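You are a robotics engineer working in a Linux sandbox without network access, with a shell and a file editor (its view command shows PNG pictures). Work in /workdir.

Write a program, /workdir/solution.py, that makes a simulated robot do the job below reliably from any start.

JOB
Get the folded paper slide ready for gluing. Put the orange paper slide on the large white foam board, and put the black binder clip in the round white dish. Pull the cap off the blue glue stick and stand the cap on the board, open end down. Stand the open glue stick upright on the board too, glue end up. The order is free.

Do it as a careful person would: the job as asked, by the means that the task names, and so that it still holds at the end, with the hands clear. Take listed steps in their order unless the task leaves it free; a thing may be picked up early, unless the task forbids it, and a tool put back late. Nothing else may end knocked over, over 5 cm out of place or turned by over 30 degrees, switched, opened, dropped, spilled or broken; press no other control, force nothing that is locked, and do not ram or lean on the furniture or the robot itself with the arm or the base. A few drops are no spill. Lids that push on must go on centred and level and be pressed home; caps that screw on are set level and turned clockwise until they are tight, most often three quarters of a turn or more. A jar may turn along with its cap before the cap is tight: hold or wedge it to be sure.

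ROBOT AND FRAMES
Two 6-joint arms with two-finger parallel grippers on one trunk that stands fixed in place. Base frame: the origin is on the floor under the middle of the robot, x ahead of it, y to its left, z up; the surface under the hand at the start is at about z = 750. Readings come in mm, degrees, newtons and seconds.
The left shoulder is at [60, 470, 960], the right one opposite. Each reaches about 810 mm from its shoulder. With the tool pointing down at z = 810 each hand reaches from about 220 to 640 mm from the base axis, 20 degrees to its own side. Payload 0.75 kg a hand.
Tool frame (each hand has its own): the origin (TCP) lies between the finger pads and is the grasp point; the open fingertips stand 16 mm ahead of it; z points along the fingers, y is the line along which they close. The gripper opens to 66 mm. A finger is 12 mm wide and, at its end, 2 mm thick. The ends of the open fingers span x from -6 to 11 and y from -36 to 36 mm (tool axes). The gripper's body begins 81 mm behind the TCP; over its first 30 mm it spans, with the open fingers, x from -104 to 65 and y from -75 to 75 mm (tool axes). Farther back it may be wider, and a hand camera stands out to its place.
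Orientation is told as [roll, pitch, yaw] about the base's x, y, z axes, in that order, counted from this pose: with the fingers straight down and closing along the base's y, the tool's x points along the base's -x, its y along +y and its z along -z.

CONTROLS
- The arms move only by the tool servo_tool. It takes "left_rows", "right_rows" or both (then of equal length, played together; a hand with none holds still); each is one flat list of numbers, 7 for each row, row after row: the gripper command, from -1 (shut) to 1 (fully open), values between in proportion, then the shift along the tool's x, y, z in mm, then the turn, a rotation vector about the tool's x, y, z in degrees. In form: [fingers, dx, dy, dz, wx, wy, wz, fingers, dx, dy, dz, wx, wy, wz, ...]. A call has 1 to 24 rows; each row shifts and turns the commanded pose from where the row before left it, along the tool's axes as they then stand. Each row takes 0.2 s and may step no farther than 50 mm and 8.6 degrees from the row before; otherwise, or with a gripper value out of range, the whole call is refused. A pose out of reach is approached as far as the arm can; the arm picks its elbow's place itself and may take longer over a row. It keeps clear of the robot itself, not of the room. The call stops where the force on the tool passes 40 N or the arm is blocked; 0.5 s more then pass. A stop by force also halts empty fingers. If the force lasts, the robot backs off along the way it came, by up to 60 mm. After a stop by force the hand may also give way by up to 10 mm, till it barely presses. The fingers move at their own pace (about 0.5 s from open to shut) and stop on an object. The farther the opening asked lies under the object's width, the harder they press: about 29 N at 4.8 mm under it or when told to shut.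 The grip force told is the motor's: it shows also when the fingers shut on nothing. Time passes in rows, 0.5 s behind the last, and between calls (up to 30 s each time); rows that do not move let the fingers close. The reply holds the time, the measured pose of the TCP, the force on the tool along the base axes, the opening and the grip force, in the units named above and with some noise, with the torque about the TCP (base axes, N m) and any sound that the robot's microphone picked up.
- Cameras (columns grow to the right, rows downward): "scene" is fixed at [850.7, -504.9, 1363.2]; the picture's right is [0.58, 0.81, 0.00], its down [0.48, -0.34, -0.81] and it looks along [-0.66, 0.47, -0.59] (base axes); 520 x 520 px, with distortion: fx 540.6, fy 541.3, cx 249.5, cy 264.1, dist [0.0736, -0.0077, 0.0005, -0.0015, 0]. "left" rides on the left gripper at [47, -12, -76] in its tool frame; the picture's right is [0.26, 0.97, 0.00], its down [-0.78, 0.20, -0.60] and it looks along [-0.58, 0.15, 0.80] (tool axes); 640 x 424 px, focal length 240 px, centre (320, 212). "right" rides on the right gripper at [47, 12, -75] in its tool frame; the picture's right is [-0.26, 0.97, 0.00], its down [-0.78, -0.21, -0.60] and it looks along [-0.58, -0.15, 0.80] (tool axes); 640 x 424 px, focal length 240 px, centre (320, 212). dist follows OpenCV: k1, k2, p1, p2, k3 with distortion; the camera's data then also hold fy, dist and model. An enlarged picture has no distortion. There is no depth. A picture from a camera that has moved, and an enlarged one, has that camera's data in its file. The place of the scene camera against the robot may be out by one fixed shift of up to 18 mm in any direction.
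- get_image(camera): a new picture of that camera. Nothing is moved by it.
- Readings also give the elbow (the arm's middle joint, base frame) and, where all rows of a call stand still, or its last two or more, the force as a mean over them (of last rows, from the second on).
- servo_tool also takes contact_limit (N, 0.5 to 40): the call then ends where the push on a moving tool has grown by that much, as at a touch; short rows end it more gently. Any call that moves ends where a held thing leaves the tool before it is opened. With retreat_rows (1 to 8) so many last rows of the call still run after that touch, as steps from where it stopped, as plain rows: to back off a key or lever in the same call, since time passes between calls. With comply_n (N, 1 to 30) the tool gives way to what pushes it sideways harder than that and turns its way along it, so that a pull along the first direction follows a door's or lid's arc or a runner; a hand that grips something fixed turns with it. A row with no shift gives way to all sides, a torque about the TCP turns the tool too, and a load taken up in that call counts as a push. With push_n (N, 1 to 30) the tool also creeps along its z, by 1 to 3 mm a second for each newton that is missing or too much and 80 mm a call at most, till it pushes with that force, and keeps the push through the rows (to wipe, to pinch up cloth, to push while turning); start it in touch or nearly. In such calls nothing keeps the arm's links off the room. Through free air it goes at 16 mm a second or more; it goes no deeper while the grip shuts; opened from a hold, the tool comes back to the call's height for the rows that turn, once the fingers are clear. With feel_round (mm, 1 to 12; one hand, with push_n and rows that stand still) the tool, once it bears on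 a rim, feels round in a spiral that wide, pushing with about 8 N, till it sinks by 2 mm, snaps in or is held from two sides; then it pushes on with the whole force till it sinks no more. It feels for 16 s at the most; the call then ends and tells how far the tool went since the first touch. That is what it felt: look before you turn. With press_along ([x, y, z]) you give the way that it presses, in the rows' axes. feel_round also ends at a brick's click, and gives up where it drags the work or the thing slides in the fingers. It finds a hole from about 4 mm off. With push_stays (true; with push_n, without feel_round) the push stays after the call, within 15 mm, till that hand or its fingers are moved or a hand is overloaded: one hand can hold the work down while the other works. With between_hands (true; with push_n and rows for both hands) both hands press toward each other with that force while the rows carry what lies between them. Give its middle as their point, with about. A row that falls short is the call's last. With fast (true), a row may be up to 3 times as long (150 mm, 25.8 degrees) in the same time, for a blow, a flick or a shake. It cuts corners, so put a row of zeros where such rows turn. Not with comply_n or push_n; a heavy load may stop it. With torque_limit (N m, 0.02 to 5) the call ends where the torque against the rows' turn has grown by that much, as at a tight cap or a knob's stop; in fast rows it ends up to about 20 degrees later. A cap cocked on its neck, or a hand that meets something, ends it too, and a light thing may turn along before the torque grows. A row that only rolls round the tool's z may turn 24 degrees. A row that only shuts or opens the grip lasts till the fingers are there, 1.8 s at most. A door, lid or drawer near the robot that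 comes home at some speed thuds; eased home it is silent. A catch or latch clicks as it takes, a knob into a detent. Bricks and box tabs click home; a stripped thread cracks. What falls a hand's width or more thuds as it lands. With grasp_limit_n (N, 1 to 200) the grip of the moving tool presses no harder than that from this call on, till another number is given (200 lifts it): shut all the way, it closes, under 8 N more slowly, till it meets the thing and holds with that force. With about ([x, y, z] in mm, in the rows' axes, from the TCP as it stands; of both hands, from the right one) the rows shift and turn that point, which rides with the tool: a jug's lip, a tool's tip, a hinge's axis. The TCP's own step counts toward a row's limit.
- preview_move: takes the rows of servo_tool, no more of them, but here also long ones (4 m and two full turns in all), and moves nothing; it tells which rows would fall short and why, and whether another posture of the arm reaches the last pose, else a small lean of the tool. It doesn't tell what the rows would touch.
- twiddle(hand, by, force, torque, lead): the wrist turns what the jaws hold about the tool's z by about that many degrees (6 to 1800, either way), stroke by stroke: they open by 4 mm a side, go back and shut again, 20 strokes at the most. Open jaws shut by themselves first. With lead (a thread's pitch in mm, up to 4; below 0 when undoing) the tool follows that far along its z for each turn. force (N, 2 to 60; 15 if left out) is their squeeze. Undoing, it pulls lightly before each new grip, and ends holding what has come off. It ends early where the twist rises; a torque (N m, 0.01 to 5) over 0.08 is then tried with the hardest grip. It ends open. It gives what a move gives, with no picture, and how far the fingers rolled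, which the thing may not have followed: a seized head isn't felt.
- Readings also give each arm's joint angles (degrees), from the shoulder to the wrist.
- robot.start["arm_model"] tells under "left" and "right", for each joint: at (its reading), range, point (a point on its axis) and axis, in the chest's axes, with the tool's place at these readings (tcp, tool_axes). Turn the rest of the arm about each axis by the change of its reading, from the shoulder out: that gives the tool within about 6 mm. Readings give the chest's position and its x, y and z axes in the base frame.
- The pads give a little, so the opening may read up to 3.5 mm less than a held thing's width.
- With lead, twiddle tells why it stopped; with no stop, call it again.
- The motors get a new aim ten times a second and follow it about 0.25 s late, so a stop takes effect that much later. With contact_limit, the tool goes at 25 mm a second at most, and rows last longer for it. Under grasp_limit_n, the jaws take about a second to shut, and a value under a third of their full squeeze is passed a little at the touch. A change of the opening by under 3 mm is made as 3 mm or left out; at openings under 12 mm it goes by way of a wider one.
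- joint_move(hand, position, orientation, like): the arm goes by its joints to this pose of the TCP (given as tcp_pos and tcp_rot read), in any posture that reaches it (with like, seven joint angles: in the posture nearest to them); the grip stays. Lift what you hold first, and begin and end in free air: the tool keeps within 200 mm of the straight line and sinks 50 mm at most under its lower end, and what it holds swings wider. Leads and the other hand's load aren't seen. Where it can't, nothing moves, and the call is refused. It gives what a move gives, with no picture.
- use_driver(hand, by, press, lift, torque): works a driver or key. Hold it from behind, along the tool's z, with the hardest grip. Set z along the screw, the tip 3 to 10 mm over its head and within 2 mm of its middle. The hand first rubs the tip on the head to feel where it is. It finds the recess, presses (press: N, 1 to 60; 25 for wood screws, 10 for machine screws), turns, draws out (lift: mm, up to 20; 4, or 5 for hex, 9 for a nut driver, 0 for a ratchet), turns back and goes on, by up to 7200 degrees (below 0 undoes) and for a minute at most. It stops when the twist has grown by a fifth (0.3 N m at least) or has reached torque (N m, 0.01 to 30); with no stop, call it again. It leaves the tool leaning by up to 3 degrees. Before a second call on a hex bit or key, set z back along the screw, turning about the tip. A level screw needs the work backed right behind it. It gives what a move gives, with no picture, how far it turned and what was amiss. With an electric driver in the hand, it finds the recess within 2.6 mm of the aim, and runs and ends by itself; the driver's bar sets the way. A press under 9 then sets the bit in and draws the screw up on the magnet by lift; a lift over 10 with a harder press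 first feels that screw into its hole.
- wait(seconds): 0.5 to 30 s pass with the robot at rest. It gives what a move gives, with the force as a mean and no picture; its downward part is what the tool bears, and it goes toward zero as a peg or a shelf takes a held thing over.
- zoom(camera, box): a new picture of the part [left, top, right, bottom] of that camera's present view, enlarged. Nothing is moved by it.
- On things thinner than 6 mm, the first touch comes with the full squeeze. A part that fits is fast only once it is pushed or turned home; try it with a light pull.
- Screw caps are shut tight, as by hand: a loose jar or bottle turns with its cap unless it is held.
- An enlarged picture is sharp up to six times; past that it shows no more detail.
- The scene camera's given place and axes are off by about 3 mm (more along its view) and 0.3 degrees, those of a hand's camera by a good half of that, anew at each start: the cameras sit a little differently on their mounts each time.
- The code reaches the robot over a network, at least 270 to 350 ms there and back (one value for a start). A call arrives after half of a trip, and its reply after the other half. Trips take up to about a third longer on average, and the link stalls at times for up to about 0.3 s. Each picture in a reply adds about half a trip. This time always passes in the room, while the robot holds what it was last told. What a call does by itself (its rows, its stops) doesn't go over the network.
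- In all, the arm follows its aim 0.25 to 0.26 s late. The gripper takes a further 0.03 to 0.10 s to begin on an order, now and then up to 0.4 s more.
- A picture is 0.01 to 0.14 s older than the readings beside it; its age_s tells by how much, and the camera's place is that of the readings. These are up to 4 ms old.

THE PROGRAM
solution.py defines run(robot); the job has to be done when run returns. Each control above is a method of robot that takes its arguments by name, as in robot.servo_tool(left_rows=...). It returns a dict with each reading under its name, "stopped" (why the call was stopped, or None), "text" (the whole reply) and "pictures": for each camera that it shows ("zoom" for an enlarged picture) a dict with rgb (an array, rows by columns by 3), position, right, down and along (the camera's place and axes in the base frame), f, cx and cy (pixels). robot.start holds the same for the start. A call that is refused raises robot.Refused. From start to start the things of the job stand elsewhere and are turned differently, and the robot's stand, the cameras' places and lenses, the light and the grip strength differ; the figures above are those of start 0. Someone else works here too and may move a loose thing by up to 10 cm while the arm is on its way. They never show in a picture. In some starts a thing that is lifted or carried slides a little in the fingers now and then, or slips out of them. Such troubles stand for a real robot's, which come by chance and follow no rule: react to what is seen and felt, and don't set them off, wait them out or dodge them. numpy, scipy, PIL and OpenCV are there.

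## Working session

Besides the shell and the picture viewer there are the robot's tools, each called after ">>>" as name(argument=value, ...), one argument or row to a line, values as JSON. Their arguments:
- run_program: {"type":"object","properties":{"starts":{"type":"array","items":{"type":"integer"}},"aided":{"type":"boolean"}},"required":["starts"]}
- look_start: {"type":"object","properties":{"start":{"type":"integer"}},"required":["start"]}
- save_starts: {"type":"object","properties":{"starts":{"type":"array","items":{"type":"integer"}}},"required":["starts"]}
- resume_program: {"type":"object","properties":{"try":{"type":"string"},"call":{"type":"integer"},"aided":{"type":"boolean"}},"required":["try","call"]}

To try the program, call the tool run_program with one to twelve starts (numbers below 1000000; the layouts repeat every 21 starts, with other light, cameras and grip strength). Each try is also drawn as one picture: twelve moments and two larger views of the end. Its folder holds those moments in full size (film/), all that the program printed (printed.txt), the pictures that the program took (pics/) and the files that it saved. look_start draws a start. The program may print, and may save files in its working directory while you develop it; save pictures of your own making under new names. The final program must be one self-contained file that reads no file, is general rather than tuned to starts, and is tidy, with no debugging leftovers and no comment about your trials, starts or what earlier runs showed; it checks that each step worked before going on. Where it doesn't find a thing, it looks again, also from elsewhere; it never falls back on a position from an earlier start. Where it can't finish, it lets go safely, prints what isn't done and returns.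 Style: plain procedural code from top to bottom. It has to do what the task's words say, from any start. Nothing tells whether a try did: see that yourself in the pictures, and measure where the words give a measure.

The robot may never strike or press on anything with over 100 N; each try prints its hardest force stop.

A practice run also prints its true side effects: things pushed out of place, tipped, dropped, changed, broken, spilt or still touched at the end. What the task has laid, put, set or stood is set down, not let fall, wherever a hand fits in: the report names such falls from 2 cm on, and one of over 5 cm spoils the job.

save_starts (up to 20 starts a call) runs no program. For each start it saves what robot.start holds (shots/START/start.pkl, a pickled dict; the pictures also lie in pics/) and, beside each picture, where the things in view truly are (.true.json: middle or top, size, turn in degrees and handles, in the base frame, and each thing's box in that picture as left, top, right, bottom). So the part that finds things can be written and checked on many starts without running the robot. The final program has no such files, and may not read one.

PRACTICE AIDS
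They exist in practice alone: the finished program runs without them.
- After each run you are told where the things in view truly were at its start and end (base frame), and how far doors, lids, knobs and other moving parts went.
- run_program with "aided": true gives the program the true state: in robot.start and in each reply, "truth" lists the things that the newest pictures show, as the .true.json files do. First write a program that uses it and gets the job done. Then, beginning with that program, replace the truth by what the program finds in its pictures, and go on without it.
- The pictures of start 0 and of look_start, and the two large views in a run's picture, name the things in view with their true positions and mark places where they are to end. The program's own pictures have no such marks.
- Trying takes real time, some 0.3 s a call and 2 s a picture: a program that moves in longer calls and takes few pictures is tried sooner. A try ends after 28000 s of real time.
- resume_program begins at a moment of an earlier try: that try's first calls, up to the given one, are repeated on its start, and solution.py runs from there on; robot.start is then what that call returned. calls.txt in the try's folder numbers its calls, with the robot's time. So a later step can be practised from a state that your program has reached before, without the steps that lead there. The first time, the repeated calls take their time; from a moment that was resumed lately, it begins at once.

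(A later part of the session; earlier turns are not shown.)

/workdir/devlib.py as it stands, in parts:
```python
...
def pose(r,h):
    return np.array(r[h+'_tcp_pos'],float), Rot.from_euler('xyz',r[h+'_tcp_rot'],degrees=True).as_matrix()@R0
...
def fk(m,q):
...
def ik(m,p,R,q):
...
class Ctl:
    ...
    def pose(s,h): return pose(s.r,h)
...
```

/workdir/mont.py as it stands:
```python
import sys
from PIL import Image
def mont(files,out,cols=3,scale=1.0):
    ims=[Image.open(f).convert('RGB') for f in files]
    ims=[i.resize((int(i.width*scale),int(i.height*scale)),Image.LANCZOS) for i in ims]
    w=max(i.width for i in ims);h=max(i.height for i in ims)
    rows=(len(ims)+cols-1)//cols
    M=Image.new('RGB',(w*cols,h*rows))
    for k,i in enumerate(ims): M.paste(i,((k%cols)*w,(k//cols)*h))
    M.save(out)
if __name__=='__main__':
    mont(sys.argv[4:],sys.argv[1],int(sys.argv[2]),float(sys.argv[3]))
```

>>> run_program(
  starts=[1],
)

```text
start 1: the program ran to its end; ended at 294 s after 237 calls; force stops 0; side effects: none; picture: runs/005_start1/film.png
truly, at the start (base frame, mm): paper slide middle [556.0, 13.0, 761.0], its own corners [[500.0, 58.0, 758.0], [485.0, 23.0, 758.0], [594.0, -18.0, 750.0], [605.0, 7.0, 750.0]], 75% lying open; foam base board top [370.0, 150.0, 755.0], turned -90.0 degrees; binder clip middle [580.0, -67.0, 758.0], turned 158.0 degrees; ramekin middle [344.0, -186.0, 773.0], turned 91.0 degrees; glue stick middle [430.0, -80.0, 791.0], turned -90.0 degrees; glue stick cap middle [430.0, -80.0, 822.0], turned -90.0 degrees; foam base board middle [370.0, 150.0, 752.0], turned -90.0 degrees; blue glue stick knob middle [430.0, -80.0, 756.0], turned to -0.0 degrees (shut 0.0, open 720.0); black binder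 clip upper wire middle [574.0, -65.0, 766.0], turned to -0.0 degrees (shut 0.0, open 160.0); black binder clip lower wire middle [569.0, -63.0, 751.0], turned to -0.0 degrees (shut 0.0, open 160.0); black binder clip jaw middle [582.0, -68.0, 758.0], turned to -0.0 degrees (shut 0.0, open 38.0); paper swim ring middle [593.0, -152.0, 750.0], its own corners [[582.0, -141.0, 750.0], [582.0, -163.0, 750.0], [604.0, -163.0, 750.0], [604.0, -141.0, 750.0]], 100% lying open; paper air bed middle [596.0, -148.0, 750.0], its own corners [[580.0, -143.0, 750.0], [586.0, -162.0, 750.0], [616.0, -151.0, 750.0], [610.0, -133.0, 750.0]], 100% lying open
truly, at the end (base frame, mm): paper slide middle [556.0, 13.0, 761.0], its own corners [[500.0, 58.0, 758.0], [485.0, 23.0, 758.0], [594.0, -18.0, 750.0], [605.0, 7.0, 750.0]], 75% lying open; foam base board top [370.0, 150.0, 755.0], turned -90.0 degrees; binder clip middle [580.0, -67.0, 758.0], turned 158.0 degrees; ramekin middle [344.0, -186.0, 773.0], turned 91.0 degrees; glue stick middle [430.0, -80.0, 791.0], turned -90.0 degrees; foam base board middle [370.0, 150.0, 752.0], turned -90.0 degrees; glue stick cap middle [430.0, -80.0, 822.0], turned -90.0 degrees; blue glue stick knob middle [430.0, -80.0, 756.0], turned to -0.0 degrees (shut 0.0, open 720.0); black binder clip lower wire middle [569.0, -63.0, 751.0], turned to -0.0 degrees (shut 0.0, open 160.0); black binder clip upper wire middle [574.0, -65.0, 766.0], turned to -0.0 degrees (shut 0.0, open 160.0); black binder clip jaw middle [582.0, -68.0, 758.0], turned to -0.0 degrees (shut 0.0, open 38.0); paper pool middle [669.0, 235.0, 767.0], turned -80.0 degrees; craft paper sheet middle [562.0, 435.0, 750.0], its own corners [[461.0, 514.0, 750.0], [453.0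, 367.0, 750.0], [663.0, 355.0, 750.0], [671.0, 503.0, 750.0]], 100% lying open; paper air bed middle [596.0, -148.0, 750.0], its own corners [[580.0, -143.0, 750.0], [586.0, -162.0, 750.0], [616.0, -151.0, 750.0], [610.0, -133.0, 750.0]], 100% lying open; paper swim ring middle [593.0, -152.0, 750.0], its own corners [[582.0, -141.0, 750.0], [582.0, -163.0, 750.0], [604.0, -163.0, 750.0], [604.0, -141.0, 750.0]], 100% lying open; coloured pencil middle [761.0, 51.0, 753.0], turned 3.0 degrees
truly, parts that move: blue glue stick knob turns from 0 (shut) to 720 (open) degrees: -0 at the start, -0 to -0 on the way, -0 at the end; black binder clip upper wire turns from 0 (shut) to 160 (open) degrees: -0 at the start, -0 to -0 on the way, -0 at the end; black binder clip lower wire turns from 0 (shut) to 160 (open) degrees: -0 at the start, -0 to -0 on the way, -0 at the end; black binder clip jaw turns from 0 (shut) to 38 (open) degrees: -0 at the start, -0 to -0 on the way, -0 at the end
```

```bash
cd /workdir; cat > an5.py <<'E'
from devlib import *
import sys
np.set_printoptions(precision=2,suppress=True,linewidth=250,sign=' ',floatmode='fixed')
D=pickle.load(open(sys.argv[1]+'/log.pkl','rb'))
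m=D['model']['left']
for j in (1,3,0,5):
    Ls=[L for L in D['log'] if L.get('j')==j]
    Q=np.array([ik(m,*pose(L['r'],'left'),L['r']['left_joint angles']) for L in Ls]);Cq=np.array([L['qc'] for L in Ls])
    b=Cq[0,j]
    print('joint',j)
    print(' cmd ',Cq[:43,j]-b);print(' off ',(Cq-Q)[:43,j])
    print(' big cmd',Cq[43:,j]-b);print(' big off',(Cq-Q)[43:,j])
    print(' others range',np.ptp(Q,axis=0))
E
python3 an5.py runs/005_start1
```

```text
joint 1
 cmd  [ 0.00  0.25  0.50  0.75  1.00  1.25  1.50  1.75  2.00  2.25  2.00  1.75  1.50  1.25  1.00  0.75  0.50  0.25  0.00 -0.25 -0.50 -0.75 -1.00 -1.25 -1.50 -1.75 -1.50 -1.25 -1.00 -0.75 -0.50 -0.25  0.00  0.25  0.50  0.75  1.00  1.25  1.50  1.75  2.00
  2.25  2.25]
 off  [ 0.78  0.89  0.65  0.69  0.82  0.74  0.59  0.61  0.78  0.69  0.29  0.05 -0.19 -0.42 -0.66 -0.91 -1.11 -1.37 -1.57 -1.69 -1.74 -1.78 -1.53 -1.68 -1.61 -1.78 -1.51 -1.20 -0.98 -0.68 -0.44 -0.15  0.11  0.35  0.57  0.73  0.78  0.73  0.94  0.76  0.88
  0.69  0.68]
 big cmd [-0.75 -0.75  2.25  2.25 -0.75 -0.75  2.25  2.25 -0.75 -0.75  2.25  2.25 -0.75 -0.75  2.25  2.25]
 big off [-1.99 -1.85  0.52  0.39 -1.89 -1.89  0.75  0.71 -1.80 -1.70  0.76  0.75 -1.93 -1.87  0.48  0.48]
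 others range [ 0.39  2.64  0.00  0.41  0.28  0.44  0.66]
joint 3
 cmd  [ 0.00  0.20  0.40  0.60  0.80  1.00  1.20  1.40  1.60  1.80  1.60  1.40  1.20  1.00  0.80  0.60  0.40  0.20  0.00 -0.20 -0.40 -0.60 -0.80 -1.00 -1.20 -1.40 -1.20 -1.00 -0.80 -0.60 -0.40 -0.20  0.00  0.20  0.40  0.60  0.80  1.00  1.20  1.40  1.60
  1.80  1.80]
 off  [ 0.49  0.57  0.41  0.51  0.37  0.48  0.39  0.41  0.51  0.34  0.20 -0.03 -0.19 -0.01 -0.18 -0.17 -0.25 -0.39 -0.29 -0.31 -0.21 -0.32 -0.19 -0.22 -0.19 -0.09  0.21  0.29  0.43  0.46  0.58  0.47  0.43  0.53  0.44  0.56  0.47  0.68  0.68  0.62  0.62
  0.52  0.45]
 big cmd [-0.60 -0.60  1.80  1.80 -0.60 -0.60  1.80  1.80 -0.60 -0.60  1.80  1.80 -0.60 -0.60  1.80  1.80]
 big off [-0.30 -0.10  0.33  0.20 -0.81 -0.38  0.84  0.66 -0.18 -0.09  0.48  0.39 -0.64 -0.53  0.74  0.51]
 others range [ 0.16  0.58  0.00  3.01  0.29  0.48  0.21]
joint 0
 cmd  [ 0.00  0.10  0.20  0.30  0.40  0.50  0.60  0.70  0.80  0.90  0.80  0.70  0.60  0.50  0.40  0.30  0.20  0.10  0.00 -0.10 -0.20 -0.30 -0.40 -0.50 -0.60 -0.70 -0.60 -0.50 -0.40 -0.30 -0.20 -0.10  0.00  0.10  0.20  0.30  0.40  0.50  0.60  0.70  0.80
  0.90  0.90]
 off  [-0.08  0.02 -0.04  0.06  0.06  0.08 -0.03  0.03  0.02  0.06 -0.09 -0.19 -0.28 -0.30 -0.30 -0.28 -0.30 -0.29 -0.31 -0.32 -0.36 -0.37 -0.33 -0.33 -0.22 -0.24 -0.14 -0.03  0.07  0.15  0.14  0.16  0.15  0.09  0.08  0.10  0.13  0.12  0.11  0.10  0.19
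  0.13  0.11]
 big cmd [-0.30 -0.30  0.90  0.90 -0.30 -0.30  0.90  0.90 -0.30 -0.30  0.90  0.90 -0.30 -0.30  0.90  0.90]
 big off [-0.10 -0.06  0.19  0.15 -0.24 -0.16  0.06 -0.06 -0.22 -0.20  0.12  0.09 -0.21 -0.19  0.13  0.11]
 others range [ 1.43  0.35  0.00  0.68  0.32  0.57  0.39]
joint 5
 cmd  [ 0.00  0.15  0.30  0.45  0.60  0.75  0.90  1.05  1.20  1.35  1.20  1.05  0.90  0.75  0.60  0.45  0.30  0.15  0.00 -0.15 -0.30 -0.45 -0.60 -0.75 -0.90 -1.05 -0.90 -0.75 -0.60 -0.45 -0.30 -0.15  0.00  0.15  0.30  0.45  0.60  0.75  0.90  1.05  1.20
  1.35  1.35]
 off  [-0.14 -0.02  0.11  0.16  0.30  0.30  0.36  0.39  0.53  0.02 -0.17 -0.21 -0.38 -0.58 -0.11 -0.25 -0.42 -0.48 -0.02 -0.17 -0.29 -0.45  0.08 -0.05 -0.18 -0.37 -0.24  0.04  0.19  0.23  0.39  0.57 -0.19 -0.05  0.11  0.28  0.36  0.52  0.54  0.60  0.06
  0.18  0.16]
 big cmd [-0.45 -0.45  1.35  1.35 -0.45 -0.45  1.35  1.35 -0.45 -0.45  1.35  1.35 -0.45 -0.45  1.35  1.35]
 big off [-0.11 -0.11  0.54  0.59 -0.69 -0.72  0.20 -0.03 -0.64 -0.57  0.32  0.36 -0.61 -0.50  0.37  0.29]
 others range [ 0.26  0.14  0.00  0.31  0.28  2.17  0.30]
```

```bash
cd /workdir; cat > v1.py <<'E'
import pickle,numpy as np,cv2
from PIL import Image
D=pickle.load(open('cal0.pkl','rb'))
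sel=[1,2,5,9,12,13,14,15,21,26,28,29]
ims=[cv2.resize(D['pics'][i]['c']['rgb'],(480,318),interpolation=cv2.INTER_AREA) for i in sel]
Image.fromarray(np.vstack([np.hstack(ims[k:k+3]) for k in range(0,12,3)])).save('/tmp/a.png')
E
python3 v1.py
```

```text
(no output)
```

View /tmp/a.png

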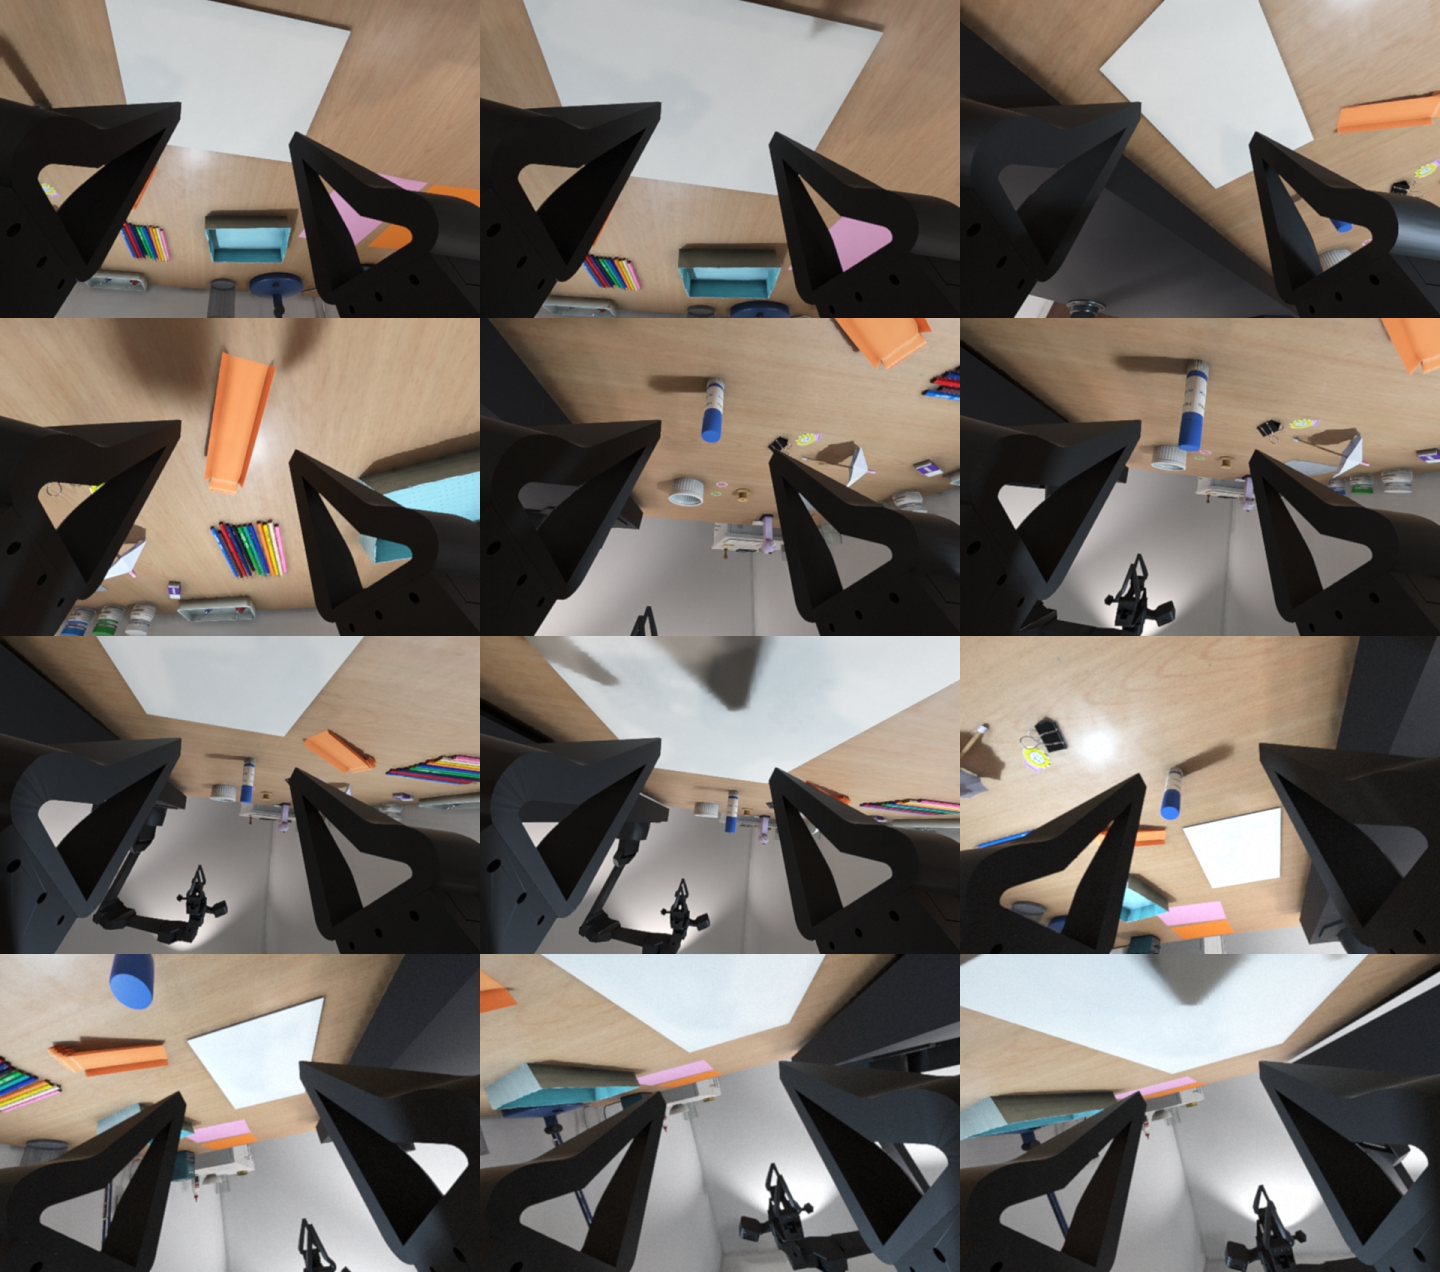

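```bash
cd /workdir; cat > vis.py <<'E'
import pickle,numpy as np,cv2
from PIL import Image
from scipy.spatial.transform import Rotation as Rot
def project(c,P):
    d=np.asarray(P,float)-c['position'];z=d@c['along']
    x=(d@c['right'])/z;y=(d@c['down'])/z
    if 'dist' in c:
        k1,k2,p1,p2,k3=c['dist'];r=x*x+y*y;g=1+k1*r+k2*r*r+k3*r**3
        x,y=x*g+2*p1*x*y+p2*(r+2*x*x),y*g+p1*(r+2*y*y)+2*p2*x*y
    uv=np.stack([c['cx']+c['f']*x,c['cy']+c.get('fy',c['f'])*y],-1)
    return np.where((z>1)[...,None],uv,-1e4)
def topdown(c,box,res=1.,z=750):
    x0,x1,y0,y1=box
    X,Y=np.meshgrid(np.arange(x0,x1,res),np.arange(y0,y1,res),indexing='ij')
    uv=project(c,np.stack([X,Y,np.full_like(X,z)],-1)).astype(np.float32)
    im=cv2.remap(c['rgb'],uv[...,0],uv[...,1],cv2.INTER_LINEAR)
    h,w=c['rgb'].shape[:2]
    ok=(uv[...,0]>1)&(uv[...,0]<w-2)&(uv[...,1]>1)&(uv[...,1]<h-2)
    return im,ok
E
cat > v2.py <<'E'
from vis import *
D=pickle.load(open('cal0.pkl','rb'))
box=(200,650,-250,350)
M=None
for t in D['tiles'][1:]:
    im,ok=topdown(t,box,1.)
    if M is None: M=im.copy()
    M[ok]=im[ok]
def hp(im):
    g=np.log(cv2.cvtColor(im,cv2.COLOR_RGB2GRAY).astype(np.float32)+5)
    d=cv2.GaussianBlur(g,(0,0),.8)-cv2.GaussianBlur(g,(0,0),4)
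    return np.clip(128+d*4000,0,255).astype(np.uint8)
a=topdown(D['pics'][8]['c'],box)[0];b=topdown(D['pics'][21]['c'],box)[0]
Image.fromarray(np.vstack([np.hstack([M,a]),np.hstack([hp(M),hp(a)])[...,None].repeat(3,2)])).save('/tmp/a.png')
E
python3 v2.py
```

```text
(no output)
```

View /tmp/a.png

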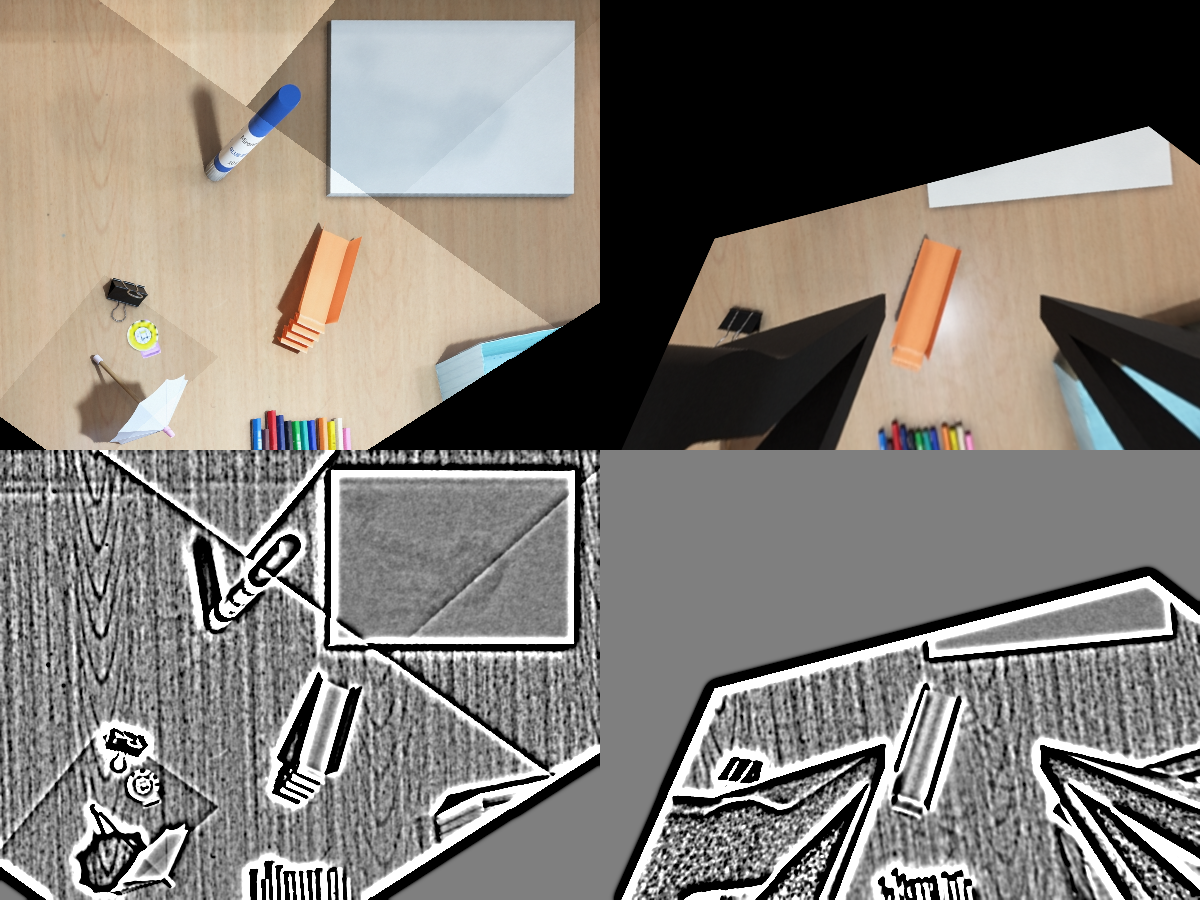

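```bash
cd /workdir; cat >> vis.py <<'E'
from scipy.optimize import least_squares
def wood(im):
    h=cv2.cvtColor(cv2.GaussianBlur(im,(0,0),1),cv2.COLOR_RGB2HSV).astype(float)
    return (h[...,0]>6)&(h[...,0]<26)&(h[...,1]>35)&(h[...,1]<135)&(h[...,2]>55)
def grain(im,ok,res=1.):
    ok=cv2.erode((ok&wood(im)).astype(np.uint8),np.ones((5,5),np.uint8)).astype(np.float32)
    g=np.log(cv2.cvtColor(im,cv2.COLOR_RGB2GRAY).astype(np.float32)+5)
    def nb(a,s): return cv2.GaussianBlur(a*ok,(0,0),s)/(cv2.GaussianBlur(ok,(0,0),s)+1e-4)
    d=nb(g,.8/res)-nb(g,2.5/res)
    d=d/np.sqrt(nb(d*d,6/res)+1e-6)
    return d*ok,ok
def moved(c,x,piv):
    R=Rot.from_rotvec(x[3:],degrees=True).as_matrix()
    d=dict(c);d['position']=piv+R@(c['position']-piv)+x[:3]
    for k in('right','down','along'): d[k]=R@c[k]
    return d
def register(c,piv,M,box,verbose=False):
    x=np.zeros(6);H=16
    for it,(S,thr) in enumerate([(32,4),(10,2),(4,1.2),(3,1)]):
        cc=moved(c,x,piv)
        im,ok=topdown(cc,box)
        g,ok=grain(im,ok)
        A=[];B=[];sc=[]
        for i in range(H+S,g.shape[0]-H-S,14):
            for j in range(H+S,g.shape[1]-H-S,14):
                P=np.array([box[0]+i,box[2]+j,750.])
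                d=P-cc['position'];r=np.linalg.norm(d)
                if r*r/abs(d[2])/c['f']>2.2 or ok[i-H:i+H,j-H:j+H].mean()<.85: continue
                W=M[i-H-S:i+H+S,j-H-S:j+H+S]
                if (W!=0).mean()<.4: continue
                R=cv2.matchTemplate(W,g[i-H:i+H,j-H:j+H],cv2.TM_CCORR)/(4*H*H)
                a,b=np.unravel_index(R.argmax(),R.shape)
                if 0<a<2*S and 0<b<2*S and R[a,b]>.2:
                    da=(R[a+1,b]-R[a-1,b])/(2*(2*R[a,b]-R[a+1,b]-R[a-1,b]));db=(R[a,b+1]-R[a,b-1])/(2*(2*R[a,b]-R[a,b+1]-R[a,b-1]))
                    A.append(project(cc,P));B.append(P+[a+da-S,b+db-S,0]);sc.append(R[a,b])
        if len(A)<8: return None,0,len(A)
        A=np.array(A);B=np.array(B)
        def res(x,A=A,B=B):
            k=moved(c,x,piv)
            d=k['along']+np.outer((A[:,0]-k['cx'])/k['f'],k['right'])+np.outer((A[:,1]-k['cy'])/k['f'],k['down'])
            return (k['position']+d*((750-k['position'][2])/d[:,2:3])-B)[:,:2]
        if it==0:
            K=np.array([[c['f'],0,c['cx']],[0,c['f'],c['cy']],[0,0,1]])
            T=res(x)+B[:,:2]
            Hm,inl=cv2.findHomography(T,B[:,:2],cv2.RANSAC,3.,maxIters=5000)
            if Hm is None: return None,0,len(A)
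            inl=inl.ravel()>0
        else: inl=np.ones(len(A),bool)
        x=least_squares(lambda x:np.r_[res(x,A[inl],B[inl]).ravel(),x[:3]/30,x[3:]/15],x,loss='cauchy',f_scale=thr/2).x
        e=np.linalg.norm(res(x),axis=1)
        if verbose: print(it,len(A),(e<thr).sum(),np.median(sc),x.round(2))
    return x,(e<thr).sum(),len(A)
def build(tiles,box):
    S=0;N=0
    for t in tiles:
        g,ok=grain(*topdown(t,box));S=S+g;N=N+ok
    return (S/np.maximum(N,1)).astype(np.float32)
E
cat > v3.py <<'E'
from vis import *
import time
np.set_printoptions(precision=1,suppress=True,linewidth=250,sign=' ',floatmode='fixed')
D=pickle.load(open('cal0.pkl','rb'))
box=(170,720,-400,480)
M=build(D['tiles'][1:],box)
out=[]
for i,p in enumerate(D['pics']):
    h=p['h'];t=time.time()
    x,n,N=register(p['c'],np.array(p['r'][h+'_tcp_pos']),M,box)
    print(i,h,np.array(p['r'][h+'_tcp_pos']).round(),np.array(p['r'][h+'_tcp_rot']),x,n,N,'%.1fs'%(time.time()-t))
    out.append((x,n,N))
pickle.dump(out,open('reg0.pkl','wb'))
E
python3 v3.py
```

```text
0 left [  299.0   218.0  1000.0] [ 0.0  0.3  0.4] [-12.2  -5.4   7.2  -0.7  -0.6  -5.6] 200 202 0.4s
1 left [ 300.0  220.0  900.0] [ 0.3  0.5  0.0] [-11.6  -5.6   6.2  -0.8  -0.6  -5.5] 181 182 0.3s
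2 left [ 300.0  220.0  830.0] [ 0.0  0.2  0.0] [-11.6  -5.3   5.4  -0.8  -0.7  -5.5] 90 90 0.2s
3 left [ 301.0  220.0  830.0] [  0.1   0.4 -45.5] [-9.7 -4.4  5.4 -0.9 -0.7 -5.5] 73 73 0.2s
4 left [ 320.0  250.0  900.0] [  0.3   0.0 -89.6] [-8.0 -5.0  6.1 -0.8 -0.8 -5.6] 81 90 0.2s
5 left [ 320.0  251.0  900.0] [  -0.2    0.0 -135.6] [-7.8 -6.2  6.7 -0.9 -0.8 -5.5] 114 119 0.3s
6 left [ 320.0  250.0  900.0] [ 0.0  0.1  0.4] [-10.9  -5.0   6.2  -0.6  -0.7  -5.5] 186 188 0.3s
7 left [ 320.0  200.0  899.0] [  0.2   0.3  59.9] [-11.8  -6.7   6.9  -1.1  -0.4  -5.6] 106 106 0.3s
8 left [ 449.0  100.0  898.0] [-0.1  0.3 -0.4] [-10.7  -5.7   6.0  -0.8  -0.7  -5.6] 261 264 0.4s
9 left [ 481.0   79.0  829.0] [ -0.1  -0.4 -20.1] [-9.7 -5.3  5.8 -0.8 -0.7 -5.6] 154 158 0.3s
10 left [ 481.0   80.0  880.0] [  0.3 -20.2 -20.4] [-11.1  -5.1   5.7   0.9  -1.3  -5.4] 172 175 0.3s
11 left [ 420.0   61.0  898.0] [  0.2 -19.6 -60.2] [-9.2 -3.6  6.5 -0.0 -2.3 -5.2] 231 233 0.4s
12 left [ 382.0   39.0  902.0] [  0.5 -25.1 -90.2] [-7.4 -3.7  6.9 -0.7 -3.1 -4.8] 221 222 0.4s
13 left [ 381.0   40.0  860.0] [  0.0 -45.1 -89.7] [-6.6 -0.6  4.2 -0.1 -4.7 -3.2] 105 108 0.3s
14 left [ 340.0  199.0  850.0] [ -0.3 -45.1 -89.9] [-6.2  1.8  2.8  0.3 -4.6 -3.4] 40 40 0.2s
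15 left [ 320.0  230.0  799.0] [ -0.2 -45.0 -89.6] None 0 0 0.1s
16 left [ 320.0  299.0  900.0] [ -0.4 -45.2 -89.8] [-6.1  3.3  3.2  0.2 -4.8 -3.4] 33 33 0.2s
17 left [ 320.0  300.0  951.0] [  0.1   0.2 -90.1] [-7.6 -4.4  6.9 -0.7 -0.8 -5.8] 84 91 0.3s
18 left [  302.0   420.0  1048.0] [-0.2  0.1  0.4] [-10.9  -1.6   7.8  -0.3  -1.2  -5.8] 138 138 0.3s
19 right [ 330.0 -199.0  950.0] [ 0.1  0.1  0.1] [-13.7  -3.5  -0.3   2.1   1.9  -0.4] 278 284 0.4s
20 right [ 329.0 -199.0  879.0] [-0.1  0.1 45.5] [-12.4  -5.9  -1.0   2.0   1.7  -1.0] 214 215 0.4s
21 right [ 332.0 -100.0  899.0] [-0.4  0.0 90.1] [-11.4  -6.9  -0.8   2.0   2.2  -0.5] 173 176 0.3s
22 right [ 450.0 -120.0  880.0] [ 0.0  0.1 -0.4] [-10.0  -5.8  -1.2   2.4   1.9  -0.1] 232 240 0.4s
23 right [ 450.0 -120.0  828.0] [  0.1   0.1  45.1] [-9.6 -7.2 -1.6  2.3  1.8 -0.5] 142 143 0.3s
24 right [ 450.0 -120.0  881.0] [   0.0    0.1  120.2] [-9.0 -8.2 -1.2  2.7  1.9 -0.2] 226 231 0.4s
25 right [330.0 -59.0 920.0] [  0.1   0.2  89.9] [-11.4  -6.3  -0.6   1.8   2.4  -0.1] 150 153 0.3s
26 right [331.0  -1.0 898.0] [ -0.3 -29.9  90.1] [-4.5 -6.9  1.9  2.0  1.2 -1.1] 54 55 0.2s
27 right [ 319.0   60.0  879.0] [  0.3 -44.8  89.9] [-2.6 -7.0  3.3  1.3  0.3 -2.3] 16 16 0.2s
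28 right [ 318.0   99.0  848.0] [  0.7 -56.8  89.7] [ 3.3 -7.6  2.1  1.3 -0.0 -2.8] 10 10 0.2s
29 right [ 320.0  129.0  807.0] [  1.0 -56.7  88.7] None 0 5 0.0s
30 right [ 320.0  131.0  851.0] [  0.4 -57.1  99.7] [ 2.7 -7.0  4.7  1.7  0.4 -2.2] 10 10 0.2s
31 right [330.0  -1.0 920.0] [  0.1 -29.9  90.3] [-5.2 -6.6  2.5  1.9  1.3 -0.9] 46 47 0.2s
32 right [ 329.0 -200.0  998.0] [  0.0   0.5  45.3] [-13.5  -4.3   0.4   2.3   2.1   0.2] 314 319 0.5s
```

```bash
cd /workdir; cat > v4.py <<'E'
from vis import *
from devlib import *
np.set_printoptions(precision=2,suppress=True,linewidth=250,sign=' ',floatmode='fixed')
D=pickle.load(open('cal0.pkl','rb'));G=pickle.load(open('reg0.pkl','rb'))
# board seen by the scene camera
t=D['tiles'][0]
rowsA=[];rowsb=[];info=[]
def skew(v): return np.array([[0,-v[2],v[1]],[v[2],0,-v[0]],[-v[1],v[0],0]])
def design(h,r,model):
    m=D['model'][h];q=np.array(r[h+'_joint angles']);P,Q,J=fk(m,q)
    Jd=J.copy();Jd[:3]*=np.pi/180
    W=np.zeros((6,6));W[:3,:3]=np.eye(3);W[:3,3:]=-skew(P-[400,0,750])*np.pi/180;W[3:,3:]=np.eye(3)
    T=np.zeros((6,6));T[:3,:3]=Q;T[3:,3:]=Q
    # gravity lever arms
    g=(J[:3].T@np.array([0,0,1.]))/500
    F=Jd*g
    parts={'q':Jd,'tool':T,'flex':F[:,1:5]}
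    return W,np.hstack([parts[k] for k in model])
for model in (['q'],['tool'],['q','tool'],['q','flex'],['q','tool','flex']):
    A=[];b=[];ids=[]
    for i,(p,(x,n,N)) in enumerate(zip(D['pics'],G)):
        if x is None or n<30: continue
        W,B=design(p['h'],p['r'],model);Z=np.zeros_like(B)
        w=np.array([1,1,1,3,3,3.])
        A.append(w[:,None]*np.hstack([W,B,Z] if p['h']=='left' else [W,Z,B]));b.append(w*x);ids.append(i)
    A=np.vstack(A);b=np.hstack(b)
    lam=np.ones(A.shape[1])*.05;lam[3:6]=1
    c=np.linalg.lstsq(np.vstack([A,np.diag(lam)]),np.r_[b,0*lam],rcond=None)[0]
    e=(A@c-b).reshape(-1,6)/w
    k=(len(c)-6)//2
    print(model,'rms',np.sqrt((e**2).mean(0)),'max',np.abs(e).max(0));print('  world',c[:6]);print('  L',c[6:6+k]);print('  R',c[6+k:])
E
python3 v4.py
```

```text
['q'] rms [ 1.25  1.04  0.81  0.17  0.16  0.11] max [ 1.91  2.59  2.03  0.42  0.36  0.29]
  world [-15.55   0.13   2.04   0.35   0.20  -0.00]
  L [-0.23  0.03 -0.53  0.35 -1.03 -5.95]
  R [-1.88 -0.10  0.60  2.75 -0.51 -2.42]
['tool'] rms [ 1.76  1.30  1.10  0.92  0.93  0.51] max [ 5.18  3.19  3.16  3.01  2.71  1.54]
  world [-9.29 -6.05 -0.22  0.03 -0.07 -0.17]
  L [ 1.66  1.36 -6.82 -0.01 -0.53  5.43]
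  R [ 0.96  0.16 -0.16 -1.97 -0.75  0.39]
['q', 'tool'] rms [ 0.58  0.66  0.49  0.09  0.09  0.06] max [ 1.09  1.56  1.22  0.20  0.20  0.18]
  world [-13.36  -2.97   0.57   0.06   0.10   0.04]
  L [-0.07  0.05 -0.36  0.17 -0.88 -2.89  1.44  1.53 -4.11 -0.05 -0.03  2.89]
  R [-1.70 -0.06  0.10  3.07 -0.13 -1.14  1.09  0.78  1.21  0.07 -0.15 -1.14]
['q', 'flex'] rms [ 1.19  0.92  0.64  0.20  0.17  0.10] max [ 2.15  1.81  1.37  0.59  0.48  0.24]
  world [-14.46   0.83   2.79   0.32   0.02   0.03]
  L [-0.14  0.24 -0.41  0.47 -0.87 -5.88  0.04  0.53 -2.20 -0.97]
  R [-1.97 -0.91  1.47  2.91 -0.70 -2.58 -0.72  0.94  3.03 -2.82]
['q', 'tool', 'flex'] rms [ 0.54  0.49  0.32  0.11  0.09  0.06] max [ 1.18  1.44  0.81  0.23  0.22  0.19]
  world [-12.00  -2.75  -1.16   0.02  -0.04   0.06]
  L [ 0.04 -0.35  0.34  0.19 -0.69 -2.84  1.40  1.48 -5.58 -0.04  0.06  2.84 -0.43  1.37  0.69 -0.06]
  R [-1.75 -1.09  1.29  3.31 -0.09 -1.20  0.95  0.85  0.75  0.18 -0.07 -1.20 -0.80  1.71  1.36 -3.08]
```

```bash
cd /workdir; cat > v5.py <<'E'
from vis import *
from devlib import pose
np.set_printoptions(precision=2,suppress=True,linewidth=250,sign=' ',floatmode='fixed')
cr=[]
for i in range(20):
    s=pickle.load(open(f'shots/{i}/start.pkl','rb'));row=[]
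    for h in('left','right'):
        c=s['pictures'][h];p,R=pose(s,h)
        if i<5: print(i,h,R.T@(c['position']-p),R.T@c['along'],c['f'],c['cx'],c['rgb'].shape,'dist' in c)
        for sg in(-1,1):
            tips=np.array([p+R@[x,sg*y,16] for x,y in((-6,33),(11,33),(11,36),(-6,36),(0,33))])
            uv=project(c,tips);u,v=uv[4].round().astype(int)
            im=cv2.resize(c['rgb'][v-24:v+24,u-24:u+24],None,fx=4,fy=4,interpolation=cv2.INTER_CUBIC)
            for a in uv: cv2.circle(im,tuple(((a-[u-24,v-24]+.5)*4).astype(int).tolist()),2,(0,255,0),-1)
            row.append(im)
    cr.append(np.hstack(row))
Image.fromarray(np.hstack([np.vstack(cr[:5]),np.vstack(cr[5:10])])).save('/tmp/a.png')
E
python3 v5.py
```

```text
0 left [ 47.70 -12.49 -75.50] [-0.58  0.15  0.80] 240.0 320.0 (424, 640, 3) False
0 right [ 47.80  12.23 -76.46] [-0.58 -0.15  0.80] 240.0 320.0 (424, 640, 3) False
1 left [ 47.13 -11.80 -75.12] [-0.58  0.15  0.80] 240.0 320.0 (424, 640, 3) False
1 right [ 46.63  12.94 -76.19] [-0.58 -0.15  0.80] 240.0 320.0 (424, 640, 3) False
2 left [ 47.43 -12.87 -75.26] [-0.58  0.15  0.80] 240.0 320.0 (424, 640, 3) False
2 right [ 47.51  11.82 -75.98] [-0.58 -0.15  0.80] 240.0 320.0 (424, 640, 3) False
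3 left [ 46.66 -12.24 -75.44] [-0.58  0.15  0.80] 240.0 320.0 (424, 640, 3) False
3 right [ 46.70  12.67 -76.22] [-0.58 -0.15  0.80] 240.0 320.0 (424, 640, 3) False
4 left [ 47.83 -12.71 -75.41] [-0.58  0.15  0.80] 240.0 320.0 (424, 640, 3) False
4 right [ 47.78  12.25 -76.39] [-0.58 -0.15  0.80] 240.0 320.0 (424, 640, 3) False
```

View /tmp/a.png

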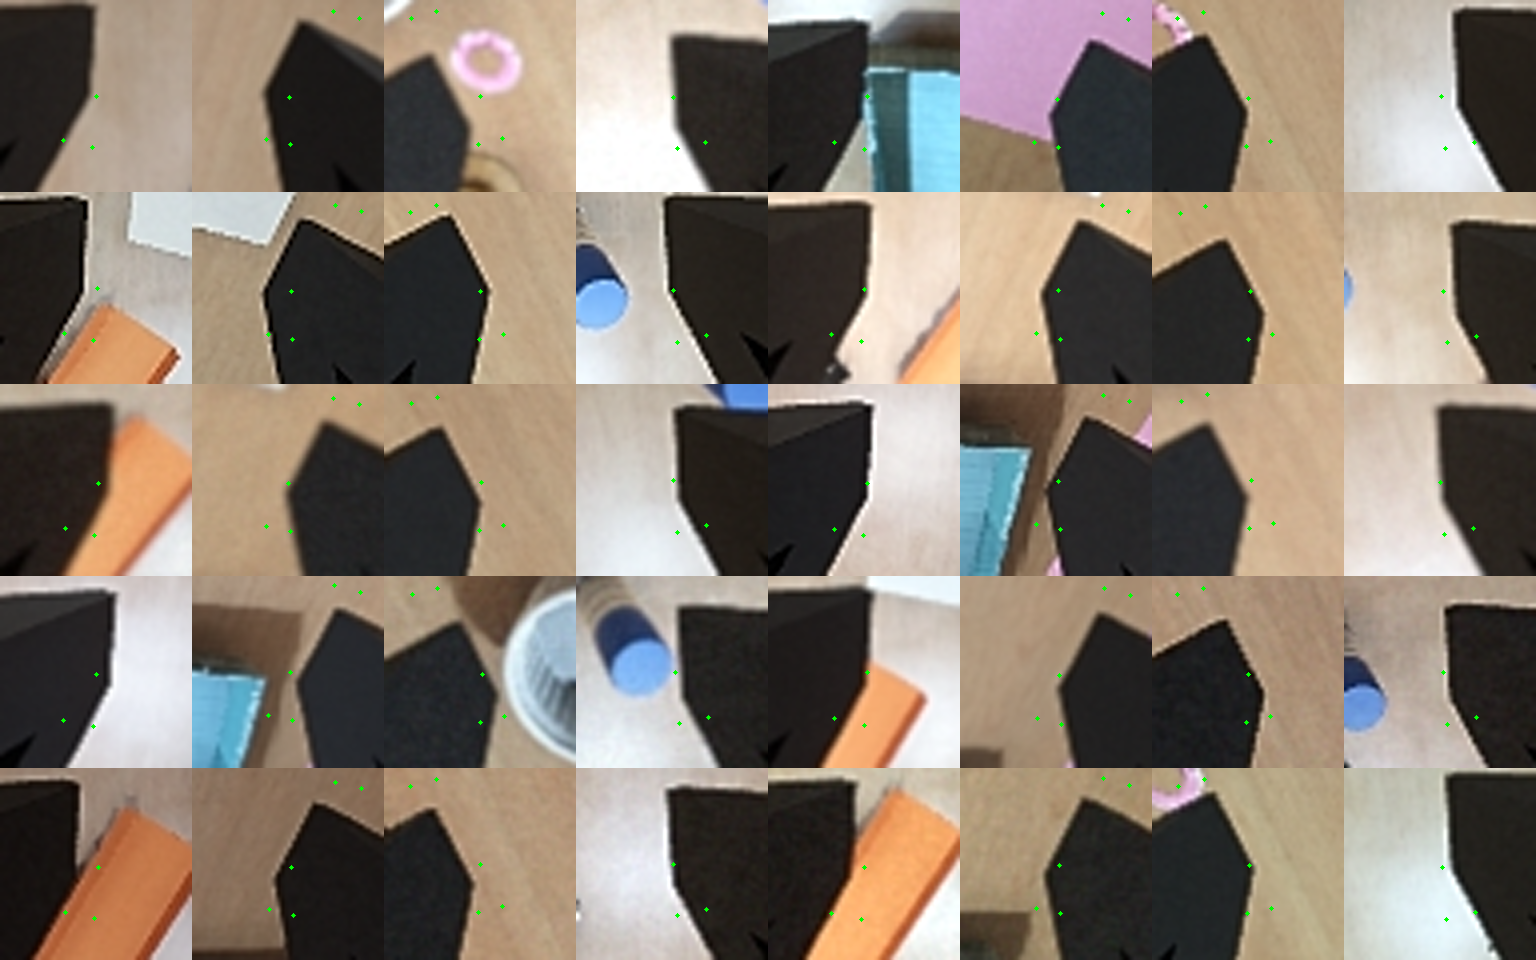

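```bash
cd /workdir
cat > v6.py <<'E'
from vis import *
from devlib import pose
np.set_printoptions(precision=2,suppress=True,linewidth=250,sign=' ',floatmode='fixed')
# finger outline near the tip: 4 points (x,y,z) ; y = extra outwards from pad plane
data=[]
for i in range(20):
    s=pickle.load(open(f'shots/{i}/start.pkl','rb'))
    for h in('left','right'):
        c=s['pictures'][h];p,R=pose(s,h)
        k=dict(c,position=R.T@(c['position']-p),**{a:R.T@c[a] for a in('right','down','along')})
        data.append((h,k))
for h in('left','right'):
    print(h,np.mean([k['position'] for a,k in data if a==h],0),np.std([k['position'] for a,k in data if a==h],0))
    m=np.mean([ (k['rgb'].max(2)<60).astype(np.float32) for a,k in data if a==h],0)
    cs,_=cv2.findContours((m>.5).astype(np.uint8),cv2.RETR_EXTERNAL,cv2.CHAIN_APPROX_NONE)
    for c in cs:
        if len(c)>300:
            a=cv2.approxPolyDP(c,1.2,True)[:,0]
            print([tuple(p.tolist()) for p in a if 150<p[0]<490 and p[1]<330])
    cv2.imwrite(f'/tmp/m_{h}.png',(m*255).astype(np.uint8))
    print({a:np.mean([k[a] for b,k in data if b==h],0).round(4).tolist() for a in('right','down','along')})
E
python3 v6.py
```

```text
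left [ 47.05 -12.27 -75.28] [ 0.49  0.32  0.18]
[(398, 179), (390, 193), (399, 239), (398, 244), (400, 245), (407, 286), (411, 299), (415, 320), (413, 322), (414, 328), (416, 329), (403, 179)]
[(237, 137), (162, 304), (201, 228), (210, 216), (211, 210), (239, 158), (240, 140)]
{'right': [0.2559, 0.9667, 0.0003], 'down': [-0.7757, 0.2055, -0.5966], 'along': [-0.5768, 0.1525, 0.8025]}
right [ 47.11  12.65 -76.23] [ 0.49  0.41  0.18]
[(241, 180), (238, 179), (227, 184), (224, 187), (229, 290), (245, 215), (248, 193)]
[(399, 140), (401, 163), (428, 214), (430, 215), (442, 241), (446, 246), (446, 249), (450, 253), (452, 261), (457, 266), (457, 269), (467, 285), (479, 311), (407, 139)]
{'right': [-0.2561, 0.9666, 0.0004], 'down': [-0.7755, -0.2053, -0.597], 'along': [-0.577, -0.1532, 0.8022]}
```

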